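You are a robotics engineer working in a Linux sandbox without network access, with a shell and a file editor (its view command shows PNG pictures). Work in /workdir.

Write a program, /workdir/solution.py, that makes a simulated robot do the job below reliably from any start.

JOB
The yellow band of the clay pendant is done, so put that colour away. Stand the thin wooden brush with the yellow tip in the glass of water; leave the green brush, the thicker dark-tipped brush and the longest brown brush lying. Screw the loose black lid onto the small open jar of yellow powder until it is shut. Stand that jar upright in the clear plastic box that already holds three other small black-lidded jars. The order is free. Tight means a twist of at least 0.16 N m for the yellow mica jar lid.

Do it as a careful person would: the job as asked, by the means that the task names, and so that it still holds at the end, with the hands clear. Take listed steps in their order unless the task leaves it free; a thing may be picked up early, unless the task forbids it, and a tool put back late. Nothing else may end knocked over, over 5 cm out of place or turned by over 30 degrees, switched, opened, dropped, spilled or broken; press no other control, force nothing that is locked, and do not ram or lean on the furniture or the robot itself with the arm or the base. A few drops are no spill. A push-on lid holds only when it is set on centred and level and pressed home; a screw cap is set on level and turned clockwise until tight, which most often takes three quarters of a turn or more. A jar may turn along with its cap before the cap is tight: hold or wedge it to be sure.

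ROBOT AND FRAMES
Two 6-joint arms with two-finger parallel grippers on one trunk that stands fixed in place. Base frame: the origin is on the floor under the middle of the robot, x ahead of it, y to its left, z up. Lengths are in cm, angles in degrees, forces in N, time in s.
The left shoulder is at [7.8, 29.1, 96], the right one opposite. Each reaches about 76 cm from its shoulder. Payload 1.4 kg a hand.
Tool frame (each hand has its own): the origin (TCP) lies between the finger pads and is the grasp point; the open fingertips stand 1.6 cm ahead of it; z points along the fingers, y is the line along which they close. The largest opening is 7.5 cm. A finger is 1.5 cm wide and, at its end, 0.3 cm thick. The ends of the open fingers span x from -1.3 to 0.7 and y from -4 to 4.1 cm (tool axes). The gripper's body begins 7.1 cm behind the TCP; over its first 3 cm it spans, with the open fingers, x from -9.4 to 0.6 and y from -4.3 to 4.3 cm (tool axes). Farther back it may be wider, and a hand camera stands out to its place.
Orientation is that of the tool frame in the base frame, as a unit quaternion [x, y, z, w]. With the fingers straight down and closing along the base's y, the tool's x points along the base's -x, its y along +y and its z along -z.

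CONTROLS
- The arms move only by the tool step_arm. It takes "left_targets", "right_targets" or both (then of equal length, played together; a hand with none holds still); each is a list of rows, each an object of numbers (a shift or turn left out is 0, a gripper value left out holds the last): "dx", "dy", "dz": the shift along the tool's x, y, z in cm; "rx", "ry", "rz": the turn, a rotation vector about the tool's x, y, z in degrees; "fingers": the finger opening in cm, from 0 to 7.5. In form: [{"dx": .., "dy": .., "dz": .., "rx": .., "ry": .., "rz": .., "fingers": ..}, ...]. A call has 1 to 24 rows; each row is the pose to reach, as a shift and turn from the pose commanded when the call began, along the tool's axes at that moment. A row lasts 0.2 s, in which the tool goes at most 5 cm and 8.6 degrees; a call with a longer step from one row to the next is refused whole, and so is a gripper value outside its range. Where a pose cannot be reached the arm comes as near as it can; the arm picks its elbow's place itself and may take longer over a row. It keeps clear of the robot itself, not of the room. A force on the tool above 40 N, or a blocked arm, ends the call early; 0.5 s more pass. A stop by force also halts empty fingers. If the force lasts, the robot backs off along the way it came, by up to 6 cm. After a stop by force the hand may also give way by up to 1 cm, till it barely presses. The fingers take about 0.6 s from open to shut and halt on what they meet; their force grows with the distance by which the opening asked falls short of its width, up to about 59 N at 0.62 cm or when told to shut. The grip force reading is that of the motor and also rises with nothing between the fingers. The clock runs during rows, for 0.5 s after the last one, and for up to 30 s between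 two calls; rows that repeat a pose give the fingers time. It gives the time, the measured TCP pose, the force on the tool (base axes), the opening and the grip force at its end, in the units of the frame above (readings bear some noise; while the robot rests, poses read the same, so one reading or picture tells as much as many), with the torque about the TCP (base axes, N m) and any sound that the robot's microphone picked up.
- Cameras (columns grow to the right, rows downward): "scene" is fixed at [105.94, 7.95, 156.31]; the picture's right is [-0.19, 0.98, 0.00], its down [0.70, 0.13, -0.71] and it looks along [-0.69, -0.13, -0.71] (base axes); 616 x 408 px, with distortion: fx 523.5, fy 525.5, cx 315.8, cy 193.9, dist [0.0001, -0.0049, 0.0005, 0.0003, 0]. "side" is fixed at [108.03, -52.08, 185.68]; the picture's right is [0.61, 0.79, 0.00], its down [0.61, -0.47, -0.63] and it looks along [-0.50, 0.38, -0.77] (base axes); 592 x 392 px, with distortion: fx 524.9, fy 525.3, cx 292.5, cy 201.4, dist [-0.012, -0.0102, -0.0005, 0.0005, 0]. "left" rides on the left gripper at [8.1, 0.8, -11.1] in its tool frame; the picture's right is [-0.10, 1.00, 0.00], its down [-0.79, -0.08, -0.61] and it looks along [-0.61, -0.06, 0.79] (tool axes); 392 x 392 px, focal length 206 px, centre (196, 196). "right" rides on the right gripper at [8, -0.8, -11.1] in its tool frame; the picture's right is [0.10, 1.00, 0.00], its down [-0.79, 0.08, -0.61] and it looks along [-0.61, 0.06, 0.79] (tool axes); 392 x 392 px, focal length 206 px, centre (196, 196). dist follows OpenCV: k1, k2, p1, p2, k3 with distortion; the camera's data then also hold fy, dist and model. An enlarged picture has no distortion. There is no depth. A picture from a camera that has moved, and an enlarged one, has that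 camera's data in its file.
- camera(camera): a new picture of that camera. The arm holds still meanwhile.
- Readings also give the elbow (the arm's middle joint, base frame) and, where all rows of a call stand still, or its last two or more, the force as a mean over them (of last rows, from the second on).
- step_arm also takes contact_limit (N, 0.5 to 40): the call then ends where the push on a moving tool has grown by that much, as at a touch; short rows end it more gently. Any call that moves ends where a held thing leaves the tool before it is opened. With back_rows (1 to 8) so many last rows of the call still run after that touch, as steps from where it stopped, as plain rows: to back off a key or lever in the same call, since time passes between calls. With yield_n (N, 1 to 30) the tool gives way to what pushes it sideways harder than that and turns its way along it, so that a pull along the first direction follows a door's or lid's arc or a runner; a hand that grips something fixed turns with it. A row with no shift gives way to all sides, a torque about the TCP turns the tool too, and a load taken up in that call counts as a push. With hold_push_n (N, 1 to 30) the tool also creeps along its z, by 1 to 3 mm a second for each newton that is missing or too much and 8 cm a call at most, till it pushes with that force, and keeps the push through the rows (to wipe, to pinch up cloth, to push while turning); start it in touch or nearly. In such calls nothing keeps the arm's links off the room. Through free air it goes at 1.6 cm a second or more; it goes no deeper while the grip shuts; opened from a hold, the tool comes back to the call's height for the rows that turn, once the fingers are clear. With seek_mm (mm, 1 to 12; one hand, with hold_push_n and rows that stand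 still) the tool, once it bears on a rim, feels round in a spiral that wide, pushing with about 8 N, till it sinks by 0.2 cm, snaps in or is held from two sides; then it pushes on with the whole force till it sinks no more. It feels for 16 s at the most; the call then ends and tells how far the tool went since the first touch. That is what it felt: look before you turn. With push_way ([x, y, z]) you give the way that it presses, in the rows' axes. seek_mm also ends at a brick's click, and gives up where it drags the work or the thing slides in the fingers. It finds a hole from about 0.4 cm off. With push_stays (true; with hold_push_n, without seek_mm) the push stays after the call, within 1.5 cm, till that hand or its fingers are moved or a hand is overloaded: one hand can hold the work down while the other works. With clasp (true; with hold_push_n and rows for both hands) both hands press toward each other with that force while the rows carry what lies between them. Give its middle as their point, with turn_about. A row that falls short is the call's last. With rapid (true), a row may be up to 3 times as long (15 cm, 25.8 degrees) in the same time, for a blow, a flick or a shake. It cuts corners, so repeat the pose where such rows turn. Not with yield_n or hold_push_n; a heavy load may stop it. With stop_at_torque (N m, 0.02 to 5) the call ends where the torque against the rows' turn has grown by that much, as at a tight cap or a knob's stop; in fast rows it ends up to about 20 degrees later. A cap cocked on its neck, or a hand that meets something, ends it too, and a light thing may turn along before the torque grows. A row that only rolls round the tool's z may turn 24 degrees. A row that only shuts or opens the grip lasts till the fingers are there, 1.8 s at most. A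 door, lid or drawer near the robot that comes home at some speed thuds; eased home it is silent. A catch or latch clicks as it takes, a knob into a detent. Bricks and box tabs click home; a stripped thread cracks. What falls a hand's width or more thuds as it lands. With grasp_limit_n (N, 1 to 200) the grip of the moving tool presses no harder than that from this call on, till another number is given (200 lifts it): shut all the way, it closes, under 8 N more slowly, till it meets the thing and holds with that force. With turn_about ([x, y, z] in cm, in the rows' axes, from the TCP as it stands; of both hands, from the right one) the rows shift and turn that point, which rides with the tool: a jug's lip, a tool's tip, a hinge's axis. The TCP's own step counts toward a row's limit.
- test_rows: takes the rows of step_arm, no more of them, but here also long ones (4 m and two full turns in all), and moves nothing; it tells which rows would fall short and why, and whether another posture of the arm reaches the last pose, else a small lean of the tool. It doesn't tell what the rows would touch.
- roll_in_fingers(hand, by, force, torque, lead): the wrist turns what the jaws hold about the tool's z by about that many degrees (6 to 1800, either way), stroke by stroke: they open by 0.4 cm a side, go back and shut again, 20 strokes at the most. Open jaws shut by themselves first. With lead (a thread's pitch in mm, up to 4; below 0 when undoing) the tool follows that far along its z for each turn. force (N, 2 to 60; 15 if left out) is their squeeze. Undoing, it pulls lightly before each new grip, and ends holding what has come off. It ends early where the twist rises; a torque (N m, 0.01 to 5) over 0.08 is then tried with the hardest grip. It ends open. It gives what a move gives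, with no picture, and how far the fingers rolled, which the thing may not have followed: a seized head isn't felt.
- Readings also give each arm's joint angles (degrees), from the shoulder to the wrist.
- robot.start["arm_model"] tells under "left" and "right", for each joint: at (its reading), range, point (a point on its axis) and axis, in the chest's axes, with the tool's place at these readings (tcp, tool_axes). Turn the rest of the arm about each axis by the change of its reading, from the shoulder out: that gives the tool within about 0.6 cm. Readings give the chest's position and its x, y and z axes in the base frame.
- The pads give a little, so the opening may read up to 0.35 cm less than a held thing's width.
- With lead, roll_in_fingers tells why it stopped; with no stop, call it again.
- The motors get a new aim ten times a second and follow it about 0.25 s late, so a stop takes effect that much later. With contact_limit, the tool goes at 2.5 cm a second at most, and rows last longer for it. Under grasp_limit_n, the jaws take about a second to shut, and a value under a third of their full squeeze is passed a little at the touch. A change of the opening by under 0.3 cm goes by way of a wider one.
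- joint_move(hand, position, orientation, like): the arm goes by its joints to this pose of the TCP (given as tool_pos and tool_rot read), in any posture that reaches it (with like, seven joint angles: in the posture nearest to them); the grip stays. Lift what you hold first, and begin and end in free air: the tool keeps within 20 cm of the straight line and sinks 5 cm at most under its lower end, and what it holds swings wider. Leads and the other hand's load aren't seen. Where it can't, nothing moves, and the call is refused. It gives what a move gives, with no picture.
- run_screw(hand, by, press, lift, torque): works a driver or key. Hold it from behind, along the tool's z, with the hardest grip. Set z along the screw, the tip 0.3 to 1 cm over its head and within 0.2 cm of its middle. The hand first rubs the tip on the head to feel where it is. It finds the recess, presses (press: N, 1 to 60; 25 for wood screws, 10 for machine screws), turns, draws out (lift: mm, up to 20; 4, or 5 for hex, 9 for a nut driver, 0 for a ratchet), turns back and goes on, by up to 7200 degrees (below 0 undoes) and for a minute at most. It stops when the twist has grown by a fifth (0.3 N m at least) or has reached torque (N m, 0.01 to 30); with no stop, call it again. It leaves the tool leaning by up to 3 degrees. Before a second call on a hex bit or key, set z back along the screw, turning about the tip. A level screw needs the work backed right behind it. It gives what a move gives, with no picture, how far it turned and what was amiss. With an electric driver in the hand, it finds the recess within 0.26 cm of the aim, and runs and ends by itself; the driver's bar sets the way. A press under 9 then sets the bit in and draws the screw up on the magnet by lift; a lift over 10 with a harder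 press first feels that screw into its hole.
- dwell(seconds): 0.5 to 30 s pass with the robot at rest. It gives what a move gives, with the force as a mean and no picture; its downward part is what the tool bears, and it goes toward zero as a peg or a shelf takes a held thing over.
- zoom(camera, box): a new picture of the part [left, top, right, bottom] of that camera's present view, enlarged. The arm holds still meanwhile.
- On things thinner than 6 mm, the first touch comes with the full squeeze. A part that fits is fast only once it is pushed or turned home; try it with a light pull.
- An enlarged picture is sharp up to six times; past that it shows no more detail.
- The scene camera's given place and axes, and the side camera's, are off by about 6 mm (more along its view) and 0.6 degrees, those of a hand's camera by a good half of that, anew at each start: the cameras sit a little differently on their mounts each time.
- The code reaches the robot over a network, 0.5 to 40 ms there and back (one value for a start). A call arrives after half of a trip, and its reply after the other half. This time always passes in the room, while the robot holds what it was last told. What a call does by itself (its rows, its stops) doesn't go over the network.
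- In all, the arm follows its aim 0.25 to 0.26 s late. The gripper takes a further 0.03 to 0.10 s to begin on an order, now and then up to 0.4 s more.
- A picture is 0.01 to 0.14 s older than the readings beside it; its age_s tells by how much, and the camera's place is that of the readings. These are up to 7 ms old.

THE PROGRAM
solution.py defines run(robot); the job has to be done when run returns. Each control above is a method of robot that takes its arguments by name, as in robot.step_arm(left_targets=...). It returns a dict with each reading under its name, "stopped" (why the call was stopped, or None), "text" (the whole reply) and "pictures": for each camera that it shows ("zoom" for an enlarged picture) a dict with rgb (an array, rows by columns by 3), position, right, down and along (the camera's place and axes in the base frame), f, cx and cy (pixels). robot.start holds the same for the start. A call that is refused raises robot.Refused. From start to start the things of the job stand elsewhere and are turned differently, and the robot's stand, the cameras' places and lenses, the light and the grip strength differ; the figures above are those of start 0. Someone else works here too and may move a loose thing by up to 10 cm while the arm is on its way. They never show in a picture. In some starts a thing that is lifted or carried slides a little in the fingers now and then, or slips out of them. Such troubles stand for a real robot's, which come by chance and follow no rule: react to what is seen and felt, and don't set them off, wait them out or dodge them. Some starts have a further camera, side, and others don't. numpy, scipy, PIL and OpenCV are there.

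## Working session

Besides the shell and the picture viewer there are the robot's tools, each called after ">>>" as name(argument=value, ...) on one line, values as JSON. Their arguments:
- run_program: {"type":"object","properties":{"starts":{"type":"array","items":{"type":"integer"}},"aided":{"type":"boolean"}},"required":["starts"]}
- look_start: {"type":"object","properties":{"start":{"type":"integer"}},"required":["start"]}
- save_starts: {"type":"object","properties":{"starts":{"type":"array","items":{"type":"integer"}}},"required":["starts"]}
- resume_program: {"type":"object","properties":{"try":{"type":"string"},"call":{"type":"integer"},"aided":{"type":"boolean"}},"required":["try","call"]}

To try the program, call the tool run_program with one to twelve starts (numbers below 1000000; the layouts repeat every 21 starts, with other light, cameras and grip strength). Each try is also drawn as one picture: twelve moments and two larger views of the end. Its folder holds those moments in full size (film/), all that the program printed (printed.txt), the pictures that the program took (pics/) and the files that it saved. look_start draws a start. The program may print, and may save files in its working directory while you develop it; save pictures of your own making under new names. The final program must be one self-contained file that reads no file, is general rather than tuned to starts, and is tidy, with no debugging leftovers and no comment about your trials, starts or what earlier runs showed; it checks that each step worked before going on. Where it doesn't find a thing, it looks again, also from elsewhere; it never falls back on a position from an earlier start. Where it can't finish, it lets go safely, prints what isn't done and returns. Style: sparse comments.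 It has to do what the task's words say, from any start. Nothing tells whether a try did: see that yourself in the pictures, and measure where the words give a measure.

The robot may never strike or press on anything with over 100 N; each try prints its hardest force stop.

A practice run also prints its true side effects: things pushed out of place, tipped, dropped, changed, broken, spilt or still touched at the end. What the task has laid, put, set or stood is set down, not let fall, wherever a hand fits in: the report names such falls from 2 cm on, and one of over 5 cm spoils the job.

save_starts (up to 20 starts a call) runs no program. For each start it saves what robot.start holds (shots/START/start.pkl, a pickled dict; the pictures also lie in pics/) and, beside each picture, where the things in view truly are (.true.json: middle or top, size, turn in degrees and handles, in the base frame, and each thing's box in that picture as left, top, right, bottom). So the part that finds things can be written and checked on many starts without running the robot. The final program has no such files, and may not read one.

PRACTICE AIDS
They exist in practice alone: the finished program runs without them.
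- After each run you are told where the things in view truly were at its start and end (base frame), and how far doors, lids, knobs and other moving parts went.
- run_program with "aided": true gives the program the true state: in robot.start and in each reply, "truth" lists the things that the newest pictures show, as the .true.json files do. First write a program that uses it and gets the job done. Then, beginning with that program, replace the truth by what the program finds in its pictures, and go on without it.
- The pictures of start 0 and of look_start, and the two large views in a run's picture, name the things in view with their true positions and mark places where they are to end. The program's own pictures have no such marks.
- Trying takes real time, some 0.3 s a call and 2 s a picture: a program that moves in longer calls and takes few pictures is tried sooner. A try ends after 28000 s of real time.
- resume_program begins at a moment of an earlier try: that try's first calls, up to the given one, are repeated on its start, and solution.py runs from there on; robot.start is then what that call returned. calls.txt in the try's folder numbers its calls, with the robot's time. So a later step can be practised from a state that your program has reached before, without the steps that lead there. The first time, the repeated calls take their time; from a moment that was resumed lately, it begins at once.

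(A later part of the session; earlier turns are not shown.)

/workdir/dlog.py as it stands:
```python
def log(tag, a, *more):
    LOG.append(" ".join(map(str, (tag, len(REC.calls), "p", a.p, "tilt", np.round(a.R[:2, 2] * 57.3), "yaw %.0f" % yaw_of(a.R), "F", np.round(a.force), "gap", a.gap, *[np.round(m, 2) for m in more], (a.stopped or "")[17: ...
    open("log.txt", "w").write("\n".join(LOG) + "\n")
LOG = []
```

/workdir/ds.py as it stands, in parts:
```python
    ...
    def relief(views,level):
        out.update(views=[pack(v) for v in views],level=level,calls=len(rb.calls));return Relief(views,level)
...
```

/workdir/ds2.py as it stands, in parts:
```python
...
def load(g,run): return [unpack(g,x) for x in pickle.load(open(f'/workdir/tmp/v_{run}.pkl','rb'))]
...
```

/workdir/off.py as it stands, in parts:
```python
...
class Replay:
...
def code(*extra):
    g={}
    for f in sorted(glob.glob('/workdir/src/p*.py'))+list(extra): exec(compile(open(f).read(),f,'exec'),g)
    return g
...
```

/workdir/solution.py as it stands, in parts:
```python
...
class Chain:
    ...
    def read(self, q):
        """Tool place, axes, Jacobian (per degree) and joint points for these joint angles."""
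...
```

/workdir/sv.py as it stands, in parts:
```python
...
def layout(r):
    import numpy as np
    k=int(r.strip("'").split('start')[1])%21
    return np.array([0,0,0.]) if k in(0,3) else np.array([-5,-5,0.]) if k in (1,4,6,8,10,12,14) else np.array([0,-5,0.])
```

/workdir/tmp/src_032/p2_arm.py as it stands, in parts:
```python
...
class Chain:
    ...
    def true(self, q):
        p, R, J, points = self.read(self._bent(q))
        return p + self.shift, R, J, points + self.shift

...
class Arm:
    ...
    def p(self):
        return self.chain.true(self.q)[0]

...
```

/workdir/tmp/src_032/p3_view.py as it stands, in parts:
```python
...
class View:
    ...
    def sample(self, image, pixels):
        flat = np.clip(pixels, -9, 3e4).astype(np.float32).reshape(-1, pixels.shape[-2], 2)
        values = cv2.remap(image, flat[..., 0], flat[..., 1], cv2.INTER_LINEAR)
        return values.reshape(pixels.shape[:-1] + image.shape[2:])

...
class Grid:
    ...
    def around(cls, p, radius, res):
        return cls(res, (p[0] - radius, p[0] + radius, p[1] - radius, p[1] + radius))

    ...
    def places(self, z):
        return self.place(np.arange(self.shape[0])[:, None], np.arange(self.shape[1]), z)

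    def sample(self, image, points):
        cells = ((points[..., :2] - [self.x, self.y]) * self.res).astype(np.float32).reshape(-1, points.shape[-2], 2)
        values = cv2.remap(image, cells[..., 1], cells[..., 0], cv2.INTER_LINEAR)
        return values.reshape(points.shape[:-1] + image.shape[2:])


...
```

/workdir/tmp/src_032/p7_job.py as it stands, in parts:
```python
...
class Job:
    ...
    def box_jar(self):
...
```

```bash
cd /workdir && ls runs/032_start48213 runs/032_start48213/film; grep -v "^twist\|^foot\|^turn" runs/032_start48213/log.txt | cut -c1-220; grep -v "^twist\|^foot\|^turn" runs/032_start137402/log.txt | cut -c1-220
```

```text
runs/032_start48213:
calls.txt
film
film.png
log.txt
pics
printed.txt
rec.pkl
solution.py

runs/032_start48213/film:
00_0s.png
01_19s.png
02_59s.png
03_76s.png
04_95s.png
05_119s.png
06_150s.png
07_188s.png
08_223s.png
09_264s.png
10_316s.png
11_351s.png
survey 56 p [25.97 29.94 99.8 ] tilt [-0. -0.] yaw -0 F [-6.  0. -3.] gap 7.49 79.84 [39.5  -1.88 87.54] [46.25 10.62 83.19] [43.12  4.   81.39] [36.21 11.6  80.29] [ 64.5  -20.17  83.44] 
approach lid 61 p [43.38  4.   85.  ] tilt [0. 0.] yaw 40 F [-4.  4.  0.] gap 4.58 0.09 
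in hand 71 p [46.25 12.09 87.75] tilt [-0.  0.] yaw 90 F [ 1. -1.  1.] gap 3.43 [-0.   -0.11 -0.33] 
approach jar 71 p [46.25 12.09 87.75] tilt [-0.  0.] yaw 90 F [ 1. -1.  1.] gap 3.43 0.16 
seated 79 p [45.72 10.86 84.48] tilt [-2. -0.] yaw 45 F [-9.  5.  3.] gap 3.43 0.62 [-0.53  0.12] 
in hand 82 p [46.18 12.11 87.76] tilt [-0.  0.] yaw 90 F [ 4. -2.  0.] gap 3.43 [-0.03 -0.    0.04] 
in hand 86 p [43.81 20.   98.85] tilt [  5. -32.] yaw 71 F [-2. -0.  0.] gap 3.43 [-0.   -0.01  0.04] 
berth 128 p [ 26.04 -30.15 100.14] tilt [1. 0.] yaw -0 F [-1.  2.  0.] gap 6.02 35 
in hand 133 p [46.7  10.56 87.06] tilt [ 0. -0.] yaw -130 F [-0. -0. -0.] gap 3.43 [0.02 0.01 0.  ] 
set down 135 p [46.72 10.56 84.19] tilt [ 0. -0.] yaw -130 F [-2.  0.  4.] gap 3.43 [ 0.06 -0.12  0.13] 
stands 139 p [46.77 10.48 86.81] tilt [ 0. -0.] yaw -130 F [-0.  0. -2.] gap 4.62 [ 0.05 -0.17  0.31] 
approach jar 146 p [47.17 10.76 86.18] tilt [34.  6.] yaw 10 F [-2. -2.  0.] gap 4.62 0.27 
box likeness 155 p [ 66.21 -21.83  86.54] tilt [33. -9.] yaw -15 F [-5. -1. -0.] gap 3.46 0.84 
approach box 155 p [ 66.21 -21.83  86.54] tilt [33. -9.] yaw -15 F [-5. -1. -0.] gap 3.46 0.0 
in hand 156 p [ 66.21 -21.83  86.54] tilt [33. -9.] yaw -15 F [-5. -1. -0.] gap 3.46 [-0.09  0.03  0.05] 
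set down 159 p [ 66.57 -22.03  82.75] tilt [33. -9.] yaw -15 F [8. 1. 1.] gap 3.46 [ 0.14 -0.04  0.  ] 
stands 163 p [ 66.56 -22.02  85.38] tilt [33. -9.] yaw -15 F [-7. -0. -0.] gap 4.58 [ 0.01 -0.   -0.06] 
brush seen 168 p [36.09 16.97 86.61] tilt [  1. -19.] yaw -88 F [-0.  0.  2.] gap 1.93 0.68 0.27 
approach brush 168 p [36.09 16.97 86.61] tilt [  1. -19.] yaw -88 F [-0.  0.  2.] gap 1.93 0.08 
brush down 173 p [36.42  8.97 81.74] tilt [  1. -20.] yaw -88 F [ 2. -0.  4.] gap 1.93 
brush grip 174 p [36.16  8.92 81.74] tilt [  1. -20.] yaw -88 F [2. 0. 4.] gap 0.38 
approach glass 181 p [ 42.82  -6.01 101.21] tilt [ 36. -43.] yaw -50 F [-0. -1.  1.] gap 0.38 0.2 
swung 183 p [ 42.82  -6.01 101.21] tilt [ 36. -43.] yaw -50 F [-0. -1.  1.] gap 0.38 0.39 1.0 -0.35 0.22 
in glass 185 p [41.69 -4.59 92.02] tilt [ 36. -43.] yaw -50 F [0. 0. 2.] gap 0.38 
leaning 227 p [ 25.92  30.02 105.1 ] tilt [11.  0.] yaw -0 F [4. 0. 4.] gap 2.97 0.29 303 8 51.5 
survey 227 p [ 25.92  30.02 105.1 ] tilt [11.  0.] yaw -0 F [4. 0. 4.] gap 2.97 79.83 [39.5  -1.88 87.53] [ 66.38 -21.62  83.55] -1 -1 [ 63.83 -20.83  83.43] 
survey 56 p [26.06 30.08 99.76] tilt [0. 0.] yaw -0 F [-5.  2. -4.] gap 7.5 79.89 [39.38 -1.75 87.59] [46.12 10.62 83.24] [43.    4.12 81.44] [36.24 11.51 80.34] [ 63.83 -20.5   83.49] 
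approach lid 61 p [43.2   4.29 84.66] tilt [-0.  0.] yaw 40 F [-1.  0. -1.] gap 4.6 0.19 
in hand 74 p [46.09 12.1  87.66] tilt [-0.  0.] yaw 90 F [-1.  0.  2.] gap 3.38 [ 0.02 -0.01 -0.17] 
approach jar 74 p [46.09 12.1  87.66] tilt [-0.  0.] yaw 90 F [-1.  0.  2.] gap 3.38 0.18 
seated 78 p [45.91 10.59 84.11] tilt [-1. -0.] yaw 60 F [-6.  1.  2.] gap 3.38 0.93 [-0.28 -0.07] 
in hand 81 p [46.09 12.06 88.16] tilt [ 0. -0.] yaw 90 F [ 5. -3. -0.] gap 3.38 [-0.  0.  0.] 
in hand 85 p [ 44.14  10.02 103.03] tilt [  0. -33.] yaw 60 F [-6.  1. -3.] gap 3.38 [ 0.03  0.   -0.04] 
berth 132 p [ 26.12 -29.97 100.31] tilt [-0.  0.] yaw -0 F [ 1.  0. -0.] gap 5.96 40 
in hand 136 p [47.02 10.92 86.71] tilt [ 0. -0.] yaw 30 F [ 2. -0.  0.] gap 3.38 [-0.04  0.01  0.08] 
set down 138 p [46.95 10.94 83.84] tilt [ 1. -0.] yaw 30 F [ 5. -2.  5.] gap 3.38 [-0.05  0.02  0.02] 
stands 142 p [46.87 10.98 86.4 ] tilt [-0. -0.] yaw 30 F [-0.  0. -2.] gap 4.58 [-0.04  0.05  0.13] 
approach jar 147 p [46.85 10.92 86.  ] tilt [38.  7.] yaw 10 F [-3. -2.  2.] gap 4.55 0.29 
box likeness 163 p [ 66.78 -17.21  86.54] tilt [35. 16.] yaw 25 F [-9. -1. -1.] gap 3.45 0.87 
approach box 163 p [ 66.78 -17.21  86.54] tilt [35. 16.] yaw 25 F [-9. -1. -1.] gap 3.45 0.0 
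in hand 164 p [ 66.78 -17.21  86.54] tilt [35. 16.] yaw 25 F [-9. -1. -1.] gap 3.45 [-0.1   0.02  0.12] 
set down 168 p [ 66.75 -16.98  82.76] tilt [35. 16.] yaw 25 F [ 3.  1. -1.] gap 3.45 [ 0.04  0.09 -0.1 ] 
stands 172 p [ 66.67 -17.03  85.03] tilt [34. 16.] yaw 25 F [-3.  0. -2.] gap 4.55 [-0.07  0.08 -0.05] 
brush seen 178 p [36.18 17.9  86.65] tilt [  1. -20.] yaw -88 F [1. 0. 1.] gap 1.89 0.63 0.38 
approach brush 178 p [36.18 17.9  86.65] tilt [  1. -20.] yaw -88 F [1. 0. 1.] gap 1.89 0.2 
brush down 181 p [36.25  9.94 81.69] tilt [  1. -20.] yaw -88 F [ 0. -1.  6.] gap 1.89 
brush grip 182 p [36.21  9.89 81.67] tilt [  1. -20.] yaw -88 F [-1.  2.  5.] gap 0.39 
approach glass 189 p [ 43.14  -4.93 100.6 ] tilt [ 43. -36.] yaw -40 F [ 3. -3. -1.] gap 0.39 0.22 
swung 191 p [ 43.14  -4.93 100.6 ] tilt [ 43. -36.] yaw -40 F [ 3. -3. -1.] gap 0.39 0.4 1.0 -0.35 0.21 
in glass 195 p [41.79 -3.59 91.12] tilt [ 43. -36.] yaw -40 F [ 0. -0.  2.] gap 0.39 
leaning 237 p [ 25.97  29.85 105.01] tilt [10.  0.] yaw 1 F [ 4. -0.  4.] gap 2.99 0.3 318 4 51.5 
survey 237 p [ 25.97  29.85 105.01] tilt [10.  0.] yaw 1 F [ 4. -0.  4.] gap 2.99 79.98 [39.5  -1.75 87.68] [ 66.75 -16.88  83.7 ] -1 -1 [ 64.17 -20.5   83.58] 
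```

View /workdir/runs/032_start48213/film.png

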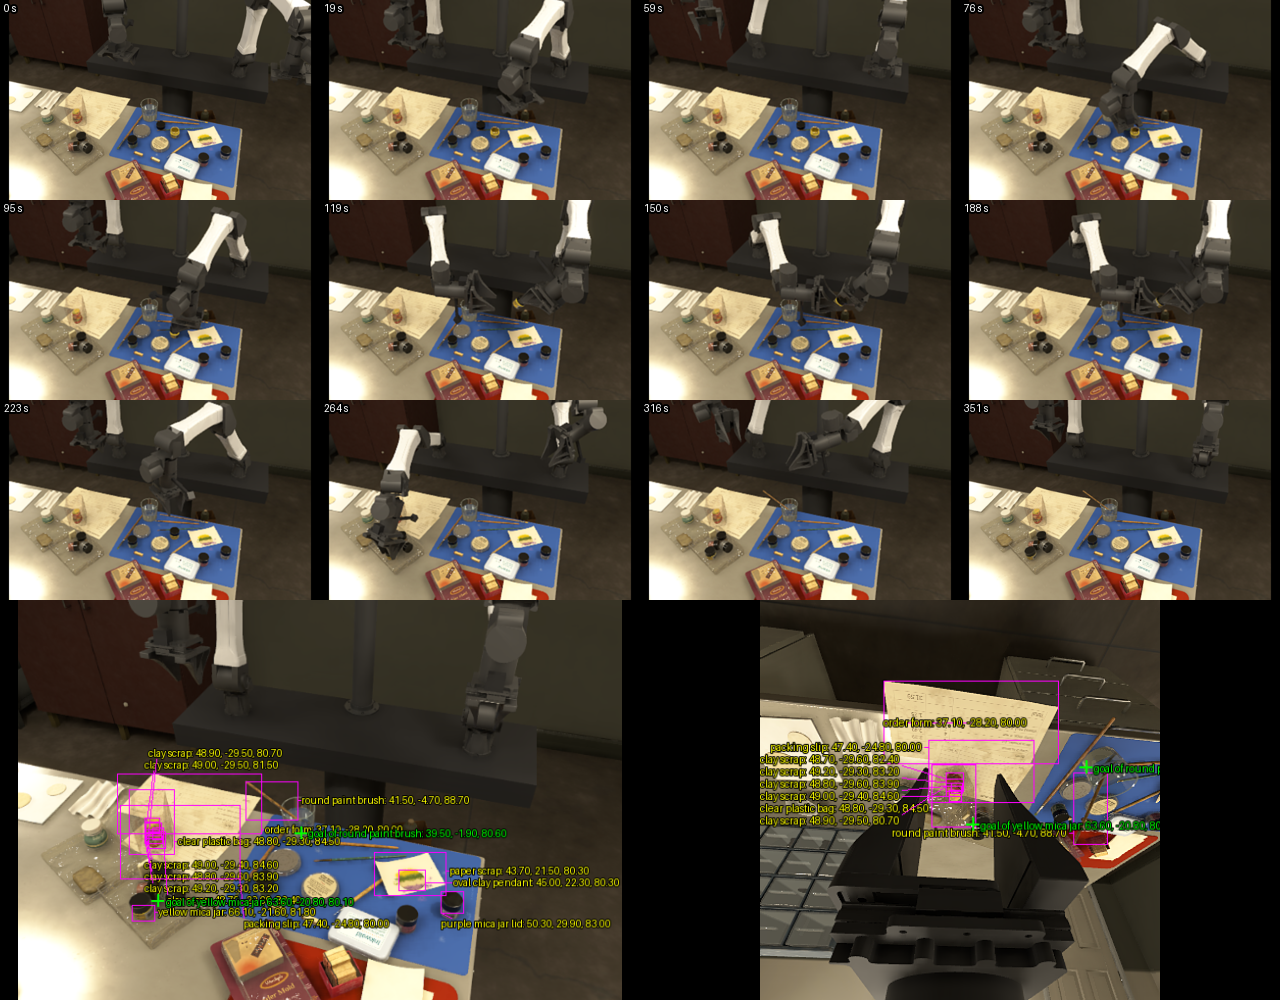

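```bash
cd /workdir && cat > t31.py <<'E'
import off,numpy as np,cv2,sys
ims=[]
for run in sys.argv[1:]:
    g=off.code('dlog.py');rb=off.Replay(run);g['REC']=rb;g['log']=lambda *a:None
    job=g['Job'](rb);keep={}
    Rel=g['Relief'];oi=Rel.__init__
    def init(s,views,level): keep['views']=views;oi(s,views,level)
    Rel.__init__=init
    ob=job.berth
    def berth(*a):
        r=ob(*a);keep['berth']=r;keep['corners']=a[0];return r
    job.berth=berth
    try: job.box_jar()
    except off.End as e: print('END',e)
    c=keep['corners'];top=keep['berth'][3];grid=g['Grid'].around(c.mean(0),12,20)
    im=np.uint8(g['merged'](keep['views'],job.level+3.6,grid))[...,::-1].copy()
    px=lambda p:(int((p[1]-grid.y)*20),int((p[0]-grid.x)*20))
    cv2.polylines(im,[np.array([px(p) for p in c])],True,(0,255,0));cv2.circle(im,px(top),36,(0,0,255))
    h=job.relief.grid.sample(job.relief.height,grid.places(0))
    hm=cv2.applyColorMap(np.uint8(np.clip(h*40,0,255)),cv2.COLORMAP_JET);cv2.circle(hm,px(top),36,(255,255,255))
    ims.append(np.vstack([im,hm]));print(run,c.mean(0),g['bearing'](c[1]-c[0]),top,keep['berth'][0])
cv2.imwrite('tmp/berth.png',np.hstack(ims))
E
python3 t31.py 032_start48213 032_start137402 032_start3117
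```

```text
032_start48213 [ 64.5  -20.17  83.44] -22.000000000000018 [ 66.27 -21.94  83.61] 4.3846134374257035
032_start137402 [ 63.83 -20.5   83.49] -27.999999999999986 [ 66.75 -17.09  83.66] 4.7446893947779785
032_start3117 [ 63.83 -20.17  83.33] -26.0 [ 67.24 -18.45  83.5 ] 4.4485029356589045
```

View /workdir/tmp/berth.png

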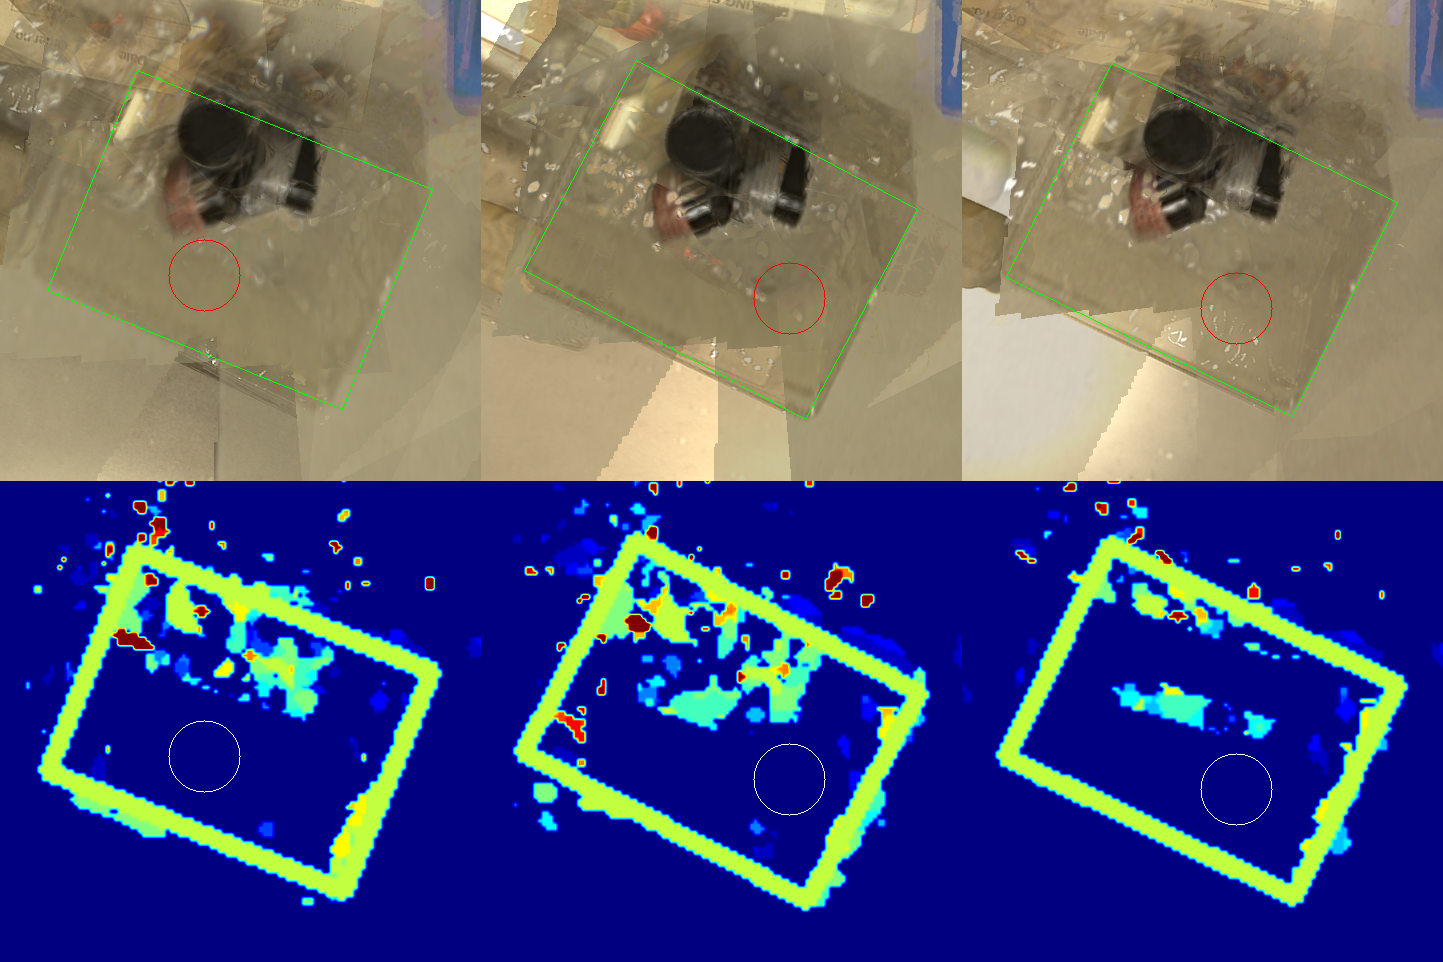

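```bash
cd /workdir && python3 - <<'E'
import json,glob
for s in (2,):
  for f in sorted(glob.glob(f'shots/{s}/**/*scene*.true.json',recursive=True)):
    d=json.load(open(f))
    d=d if isinstance(d,list) else d.get('things',d)
    for t in d:
        print({k:v for k,v in t.items() if k not in('box',)})
E
cat sv.py t30.py ds2.py; ls tmp/v_* | wc -l; du -sh tmp runs; df -h . | tail -1
```

```text
{'name': 'round paint brush', 'centre': [36.2, 11.5, 80.4], 'size': [20.0, 0.6, 0.6], 'yaw': 92.0, 'tilt': 0, 'foot_top_z': [80.0, 80.7]}
{'name': 'water cup', 'top': [39.5, -1.9, 80.7], 'size': [4.1, 4.1], 'yaw': -90.0}
{'name': 'yellow mica jar', 'centre': [46.1, 10.6, 81.8], 'size': [3.5, 3.5, 3.3], 'yaw': 161.0, 'tilt': 0, 'foot_top_z': [80.1, 83.4]}
{'name': 'clear pigment box', 'top': [63.9, -20.6, 80.1], 'size': [15.3, 11.3], 'yaw': -116.0}
{'name': 'short paint brush', 'centre': [39.2, 9.5, 80.4], 'size': [17.8, 0.7, 0.7], 'yaw': -79.0, 'tilt': 0, 'foot_top_z': [80.0, 80.8]}
{'name': 'brush water glass', 'centre': [39.5, -1.8, 83.9], 'size': [6.8, 6.6, 7.5], 'yaw': -90.0, 'tilt': 1, 'foot_top_z': [80.1, 87.7]}
{'name': 'thin paint brush', 'centre': [42.4, 11.7, 80.4], 'size': [18.3, 0.5, 0.5], 'yaw': -69.0, 'tilt': 0, 'foot_top_z': [80.0, 80.7]}
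{'name': 'yellow mica jar lid', 'centre': [43.0, 4.0, 80.8], 'size': [3.6, 3.6, 1.4], 'yaw': -90.0, 'tilt': 0, 'foot_top_z': [80.1, 81.6]}
{'name': 'paper scrap', 'centre': [43.7, 21.5, 80.3], 'corners': [[50.2, 18.9, 80.8], [44.3, 28.4, 80.4], [37.3, 24.0, 80.7], [43.1, 14.7, 81.3]], 'top_z': 81.3, 'own_corners': [[37.3, 24.0, 80.7], [43.1, 14.7, 81.3], [50.2, 18.9, 80.8], [44.3, 28.4, 80.4]], 'lies_open': 1.0}
{'name': 'oval clay pendant', 'centre': [45.0, 22.3, 80.3], 'size': [5.1, 4.9, 0.2], 'yaw': -60.0, 'tilt': 0, 'foot_top_z': [80.1, 80.4]}
{'name': 'silicone mat', 'centre': [48.5, 12.4, 80.1], 'size': [43.6, 26.9, 0.1], 'yaw': -90.0, 'tilt': 0, 'foot_top_z': [80.0, 80.1]}
{'name': 'long paint brush', 'centre': [44.9, -5.8, 80.5], 'size': [27.8, 0.8, 0.8], 'yaw': -7.0, 'tilt': 1, 'foot_top_z': [80.0, 81.0]}
{'name': 'needle tool', 'centre': [51.8, 13.8, 80.5], 'size': [12.8, 0.7, 0.7], 'yaw': -32.0, 'tilt': 0, 'foot_top_z': [80.1, 80.8]}
{'name': 'bead pot lid', 'centre': [52.2, 6.6, 81.2], 'size': [6.9, 6.7, 0.7], 'yaw': 67.0, 'tilt': 0, 'foot_top_z': [80.9, 81.6]}
{'name': 'glitter pot lid', 'centre': [47.9, -2.1, 80.9], 'size': [6.7, 6.5, 0.7], 'yaw': -70.0, 'tilt': 0, 'foot_top_z': [80.6, 81.3]}
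{'name': 'order form', 'centre': [37.1, -28.2, 80.0], 'corners': [[44.6, -14.5, 80.0], [30.6, -14.0, 80.1], [29.6, -41.9, 80.0], [43.6, -42.4, 80.0]], 'top_z': 80.2, 'own_corners': [[30.6, -14.0, 80.1], [29.6, -41.9, 80.0], [43.6, -42.4, 80.0], [44.6, -14.5, 80.0]], 'lies_open': 1.0}
"""surveys(g): yields (name, views, level, truth) of all cached surveys"""
import ds,ds2,glob,os
def surveys(g,only=None,later=True):
    for r in ds.RUNS:
        if only and not any(r.endswith(o) for o in only): continue
        v,l,t,_=ds.load(g,r);yield r,v,l,t
    for f in sorted(glob.glob('/workdir/tmp/v_0[3-9]*.pkl')):
        r=os.path.basename(f)[2:-4]
        if only and not any(r.endswith(o) for o in only): continue
        V=ds2.load(g,r);n=0
        for k,x in enumerate(V):
            if x.arm is None and 'survey' in x.by[:2] and k+12<len(V):
                v=V[k:k+12];t={}
                for x in v: t={**x.truth,**t}
                yield r+"'"*n,v,V[k+12].level,t
                n+=1
                if not later: break
def layout(r):
    import numpy as np
    k=int(r.strip("'").split('start')[1])%21
    return np.array([0,0,0.]) if k in(0,3) else np.array([-5,-5,0.]) if k in (1,4,6,8,10,12,14) else np.array([0,-5,0.])
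import off,sv,numpy as np,sys
g=off.code();globals().update(g)
for r,views,level,t in sv.surveys(g,sys.argv[1:]):
    o=sv.layout(r);out=[]
    for n,p in(('glass',[39.5,3.2,0]),('jar',[46.1,15.5,0]),('lid',[43,9,0]),('brush',[36.2,16.5,0]),('box',[63.9,-15.6,0])):
        f=FINDERS[n](views,level);out.append(-1 if f is None else round(apart(centre_of(f),o+p),1))
    if max(out)>.6 or min(out)<0: print(r,out)
"""ds2.py run.. : replay a run with its own code; cache every view (in order) with call number, truth and hold in tmp/v_RUN.pkl"""
import sys,pickle,off,numpy as np
from ds import things,pack,unpack
def build(run,upto=None):
    g={};exec(compile(open(f'/workdir/runs/{run}/solution.py').read().split('\n_REPLAY =')[0],'own','exec'),g)
    rb=off.Replay(run);rb.old=rb.old[:upto];g['REC']=rb;g['log']=lambda *a:None;g['print']=lambda *a:None;V=[];J=[];S=[]
    import inspect
    def wrap(cls):
        old=cls.look
        def look(self,*a,**k):
            v=old(self,*a,**k);v.n=len(rb.calls);v.gap=getattr(self,'gap',0);h=J[0].hold
            V.append((v,dict(truth=things(rb.calls[-1][2]),by=[f.function for f in inspect.stack(0)[1:6]],held=(h.name,h.arm.side,h.place,h.arm.R,h.point,h.axes) if h else None,known=dict(J[0].known),level=J[0].level)));return v
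        cls.look=look
    wrap(g['Arm']);wrap(g['Overhead']);init=g['Job'].__init__
    def init2(self,r): init(self,r);J.append(self)
    g['Job'].__init__=init2
    try: g['run'](rb)
    except off.End as e: print('END',e)
    pickle.dump([dict(pack(v),**x) for v,x in V if not('tour' in x['by'] and v.f>300)],open(f'/workdir/tmp/v_{run}.pkl','wb'));print(run,len(V))
def load(g,run): return [unpack(g,x) for x in pickle.load(open(f'/workdir/tmp/v_{run}.pkl','rb'))]
if __name__=='__main__':
    for r in sys.argv[1:]: build(r)
21
977M	tmp
3.6G	runs
/dev/vda        252G  6.1G   76G   8% /
```

```bash
cd /workdir && (ls runs | grep ^032 | xargs -P2 -n1 timeout 550 python3 ds2.py) 2>&1 | tail -14; python3 - <<'E'
import json,glob
seen={}
for f in sorted(glob.glob(f'/workdir/shots/*/**/*.true.json',recursive=True)):
    s=int(f.split('/')[3])%21
    if s in (0,3,1,4,6,8,10,12,14): continue
    d=json.load(open(f))
    d=d if isinstance(d,list) else d.get('things',d)
    for t in d: seen[t['name']]=t
for n,t in seen.items():
    c=t.get('centre',t.get('top'))
    if c[1]<-10 or 'jar' in n: print({k:v for k,v in t.items() if k not in('box','own_corners')})
E
```

```text
032_start250881 52
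032_start137402 50
032_start3117 50
032_start333337 50
032_start412096 50
032_start48213 50
032_start587341 50
032_start640027 54
032_start731958 50
032_start866420 50
032_start90555 50
032_start954113 52
{'name': 'yellow mica jar', 'centre': [46.1, 10.6, 81.8], 'size': [3.5, 3.5, 3.3], 'yaw': 161.0, 'tilt': 0, 'foot_top_z': [80.1, 83.4]}
{'name': 'clear pigment box', 'top': [63.9, -20.6, 80.1], 'size': [15.3, 11.3], 'yaw': -116.0}
{'name': 'yellow mica jar lid', 'centre': [43.0, 4.0, 80.8], 'size': [3.6, 3.6, 1.4], 'yaw': -90.0, 'tilt': 0, 'foot_top_z': [80.1, 81.6]}
{'name': 'order form', 'centre': [37.1, -28.2, 80.0], 'corners': [[44.6, -14.5, 80.0], [30.6, -14.0, 80.1], [29.6, -41.9, 80.0], [43.6, -42.4, 80.0]], 'top_z': 80.2, 'lies_open': 1.0}
{'name': 'packing slip', 'centre': [47.4, -24.8, 80.0], 'corners': [[55.9, -16.3, 80.0], [42.7, -13.7, 80.0], [38.9, -33.3, 80.0], [52.1, -35.9, 80.0]], 'top_z': 80.1, 'lies_open': 1.0}
{'name': 'clay scrap', 'centre': [48.7, -29.6, 82.4], 'size': [4.5, 3.0, 0.9], 'yaw': -138.0, 'tilt': 1, 'foot_top_z': [81.9, 82.8]}
{'name': 'clear plastic bag', 'centre': [48.8, -29.3, 84.5], 'corners': [[53.3, -30.1, 81.7], [50.7, -25.2, 83.3], [44.3, -28.5, 89.6], [47.0, -33.5, 81.7]], 'top_z': 89.6}
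{'name': 'purple mica jar lid', 'centre': [50.3, 29.9, 83.0], 'size': [3.6, 3.6, 1.4], 'yaw': 92.0, 'tilt': 0, 'foot_top_z': [82.3, 83.7]}
{'name': 'purple mica jar', 'centre': [50.3, 29.9, 81.8], 'size': [3.5, 3.5, 3.3], 'yaw': 92.0, 'tilt': 0, 'foot_top_z': [80.1, 83.4]}
```

```bash
cd /workdir && cat > t32.py <<'E'
"""clearance of the hands to the bag along all commanded paths"""
import off,sv,numpy as np,sys,inspect
for run in sys.argv[1:]:
    g={};exec(compile(open(f'runs/{run}/solution.py').read().split('\n_REPLAY =')[0],'own','exec'),g)
    rb=off.Replay(run);g['REC']=rb;g['log']=lambda *a:None;g['print']=lambda *a:None
    o=sv.layout(run)+[0,5,0]
    C=np.array([[53.3,-30.1],[50.7,-25.2],[44.3,-28.5],[47.0,-33.5]])+o[:2]
    c=C.mean(0);u=g['unit'](C[1]-C[2]);v=np.array([-u[1],u[0]])
    Arm=g['Arm'];oc=Arm.command;out=[]
    def command(self,aims,*a,**k):
        pts=g['hand_points'](self.gap);best=(99,)
        qs=[q for x,y in zip([self.q]+aims,aims) for q in np.linspace(x,y,3)]
        for q in qs:
            p,R,_,J=self.chain.true(q);P=pts@R.T+p
            P=np.vstack([P,np.linspace(J[2],J[3],8)-[0,0,4],np.linspace(J[3],J[5],4)-[0,0,4]])
            d=np.c_[np.abs((P[:,:2]-c)@u)-3.7,np.abs((P[:,:2]-c)@v)-2.8,P[:,2]-89.6]
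            D=np.linalg.norm(np.maximum(d,0),axis=1)
            if D.min()<best[0]: best=(D.min(),D.argmin(),p,P[D.argmin()])
        if best[0]<4: out.append(f"  call {len(rb.calls)+1} {self.side} d {best[0]:.1f} pt {best[1]} p {best[2]} at {best[3]} {[f.function for f in inspect.stack(0)[2:6]]}")
        return oc(self,aims,*a,**k)
    Arm.command=command
    try: g['run'](rb)
    except off.End as e: print('END',e)
    print(run,len(g['hand_points'](1)));print('\n'.join(out))
E
(python3 t32.py 032_start137402 > tmp/a.txt & python3 t32.py 032_start48213 032_start587341 > tmp/b.txt; wait; cat tmp/a.txt tmp/b.txt)
```

```text
032_start137402 171
  call 160 right d 2.3 pt 164 p [ 66.56 -16.92  85.82] at [ 53.49 -25.28  88.96] ['move', 'glide', 'travel', 'go']
  call 161 right d 2.2 pt 164 p [ 66.55 -16.99  85.98] at [ 53.46 -25.34  89.04] ['trim', 'travel', 'go', 'approach']
  call 165 right d 2.2 pt 164 p [ 66.45 -16.97  83.54] at [ 53.39 -25.32  86.74] ['move', 'set_down', 'box_jar', 'attempt']
  call 166 right d 2.3 pt 164 p [ 66.63 -17.05  83.02] at [ 53.56 -25.43  86.11] ['trim', 'move', 'set_down', 'box_jar']
  call 167 right d 2.3 pt 164 p [ 66.69 -17.17  83.  ] at [ 53.6  -25.52  86.08] ['trim', 'move', 'set_down', 'box_jar']
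  call 168 right d 2.4 pt 164 p [ 66.84 -17.11  83.1 ] at [ 53.62 -25.34  85.88] ['press', 'set_down', 'box_jar', 'attempt']
  call 169 right d 2.4 pt 164 p [ 66.75 -16.98  82.76] at [ 53.6  -25.3   85.68] ['release', 'set_down', 'box_jar', 'attempt']
  call 170 right d 2.5 pt 164 p [ 66.83 -16.94  82.74] at [ 53.67 -25.27  85.58] ['release', 'set_down', 'box_jar', 'attempt']
  call 171 right d 2.5 pt 164 p [ 66.84 -16.97  82.75] at [ 53.68 -25.29  85.59] ['move', 'glide', 'set_down', 'box_jar']
  call 173 right d 2.3 pt 164 p [ 66.67 -17.03  85.03] at [ 53.56 -25.31  88.24] ['move', 'glide', 'rise', 'park']
032_start48213 171

032_start587341 171
```

```bash
cd /workdir && cat ds.py | head -50; grep -h "^set down" runs/03[12]_*/log.txt | awk '$5+0>55 || $6+0>55' | cut -c1-80 | head -0; for d in runs/03[12]_*; do grep "^box likeness" $d/log.txt | cut -c14-75; done
```

```text
"""ds.py run.. : replay a run with its own code; cache survey views and later close-ups with truth in tmp/ds_RUN.pkl"""
import sys,pickle,off,numpy as np
def things(r):
    t=r.get('truth') if isinstance(r,dict) else None
    return {x['name']:x for x in (t['things'] if isinstance(t,dict) else t or [])}
def pack(v): return dict(rgb=v.rgb,C=v.C,R=v.R,f=v.f,c=v.c,mask=v.mask.copy(),side=v.arm.side if v.arm else None,tool=getattr(v,'tool',None),n=getattr(v,'n',0),gap=getattr(v,'gap',0))
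def build(run):
    g={};exec(compile(open(f'/workdir/runs/{run}/solution.py').read().split('\n_REPLAY =')[0],'own','exec'),g)
    rb=off.Replay(run);g['REC']=rb;out=dict(close=[]);g['log']=lambda *a:None
    Arm,Job=g['Arm'],g['Job'];look=Arm.look;Relief=g['Relief']
    def relief(views,level):
        out.update(views=[pack(v) for v in views],level=level,calls=len(rb.calls));return Relief(views,level)
    def look2(self,box=None):
        v=look(self,box);v.n=len(rb.calls);v.gap=self.gap
        if 'views' in out: out['close'].append(dict(pack(v),truth=things(rb.calls[-1][2]),held=(J[0].hold.place,J[0].hold.arm.R,J[0].hold.point) if J[0].hold else None))
        return v
    olook=g['Overhead'].look;out['scene']=[]
    def olook2(self,*a,**k):
        v=olook(self,*a,**k);v.n=len(rb.calls)
        if 'views' in out: out['scene'].append(dict(pack(v),truth=things(rb.calls[-1][2])))
        return v
    init=Job.__init__
    def init2(self,r): init(self,r);J.append(self)
    J=[];Job.__init__=init2;g['Overhead'].look=olook2
    g['Relief']=relief;Arm.look=look2
    try: g['run'](rb)
    except off.End as e: print('END',e)
    t=things(rb.start)
    for c in rb.calls[:out['calls']]: t={**things(c[2]),**t}
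    out['truth']=t;pickle.dump(out,open(f'tmp/ds_{run}.pkl','wb'));print(run,out['level'],len(out['views']),len(out['close']),len(t))
def unpack(g,x):
    v=g['View'].__new__(g['View']);v.__dict__.update(x);v.arm=x['side'];return v
def scenes(g,run): return [unpack(g,x) for x in pickle.load(open(f'/workdir/tmp/ds_{run}.pkl','rb'))['scene']]
def load(g,run):
    d=pickle.load(open(f'/workdir/tmp/ds_{run}.pkl','rb'))
    return [unpack(g,x) for x in d['views']],d['level'],d['truth'],[unpack(g,x) for x in d['close']]
RUNS=['026_start0']+['027_start%d'%k for k in (1,2,3,4,5,6,7,9)]
if __name__=='__main__':
    for r in sys.argv[1:] or RUNS: build(r)
173 p [ 67.29 -18.49  86.91] tilt [38.  3.] yaw 5 F [-3. -1. -
155 p [ 62.32 -19.42  87.16] tilt [ 33. -12.] yaw -20 F [0. 0.
164 p [ 67.31 -17.94  86.75] tilt [37.  6.] yaw 10 F [1. 0. 1.
160 p [ 61.85 -18.89  86.53] tilt [30. -3.] yaw -5 F [4. 1. 0.
160 p [ 67.26 -18.76  86.61] tilt [38. -0.] yaw -0 F [-9. -2. 
196 p [ 66.98 -19.38  86.77] tilt [34. -0.] yaw 0 F [-6. -2. -
209 p [ 67.83 -19.3   86.39] tilt [ 37. -10.] yaw -15 F [9. 2.
158 p [ 67.27 -18.68  86.75] tilt [38.  4.] yaw 5 F [-1.  0.  
180 p [ 67.33 -19.11  86.68] tilt [39.  0.] yaw 0 F [-5. -0. -
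197 p [ 67.64 -19.18  86.83] tilt [38. -1.] yaw 0 F [6. 1. 0.]
150 p [ 67.34 -12.89  86.63] tilt [38.  7.] yaw 10 F [5. 1. 1.
149 p [ 62.62 -19.38  87.15] tilt [ 29. -10.] yaw -20 F [-5. -
163 p [ 66.78 -17.21  86.54] tilt [35. 16.] yaw 25 F [-9. -1. 
173 p [ 66.78 -18.19  86.97] tilt [38.  4.] yaw 5 F [-3. -1.  
147 p [ 67.28 -18.43  86.78] tilt [35.  3.] yaw 5 F [ 2. -0.  
151 p [ 62.61 -17.7   86.98] tilt [29. 11.] yaw 20 F [-3. -2. 
142 p [ 67.36 -19.76  87.1 ] tilt [38. -7.] yaw -10 F [-0. -0.
155 p [ 66.21 -21.83  86.54] tilt [33. -9.] yaw -15 F [-5. -1.
155 p [ 67.37 -19.42  86.92] tilt [41. -7.] yaw -10 F [ 3.  2.
185 p [ 61.89 -18.71  86.87] tilt [30. -5.] yaw -10 F [-5. -1.
143 p [ 67.49 -13.67  86.87] tilt [34.  3.] yaw 5 F [-9. -2. -
151 p [ 67.34 -19.26  86.85] tilt [34. -6.] yaw -10 F [5. 2. 1
156 p [ 66.65 -12.61  86.56] tilt [34.  6.] yaw 10 F [-0. -0. 
157 p [ 67.49 -18.68  86.89] tilt [38. -4.] yaw -5 F [-2.  0. 
```

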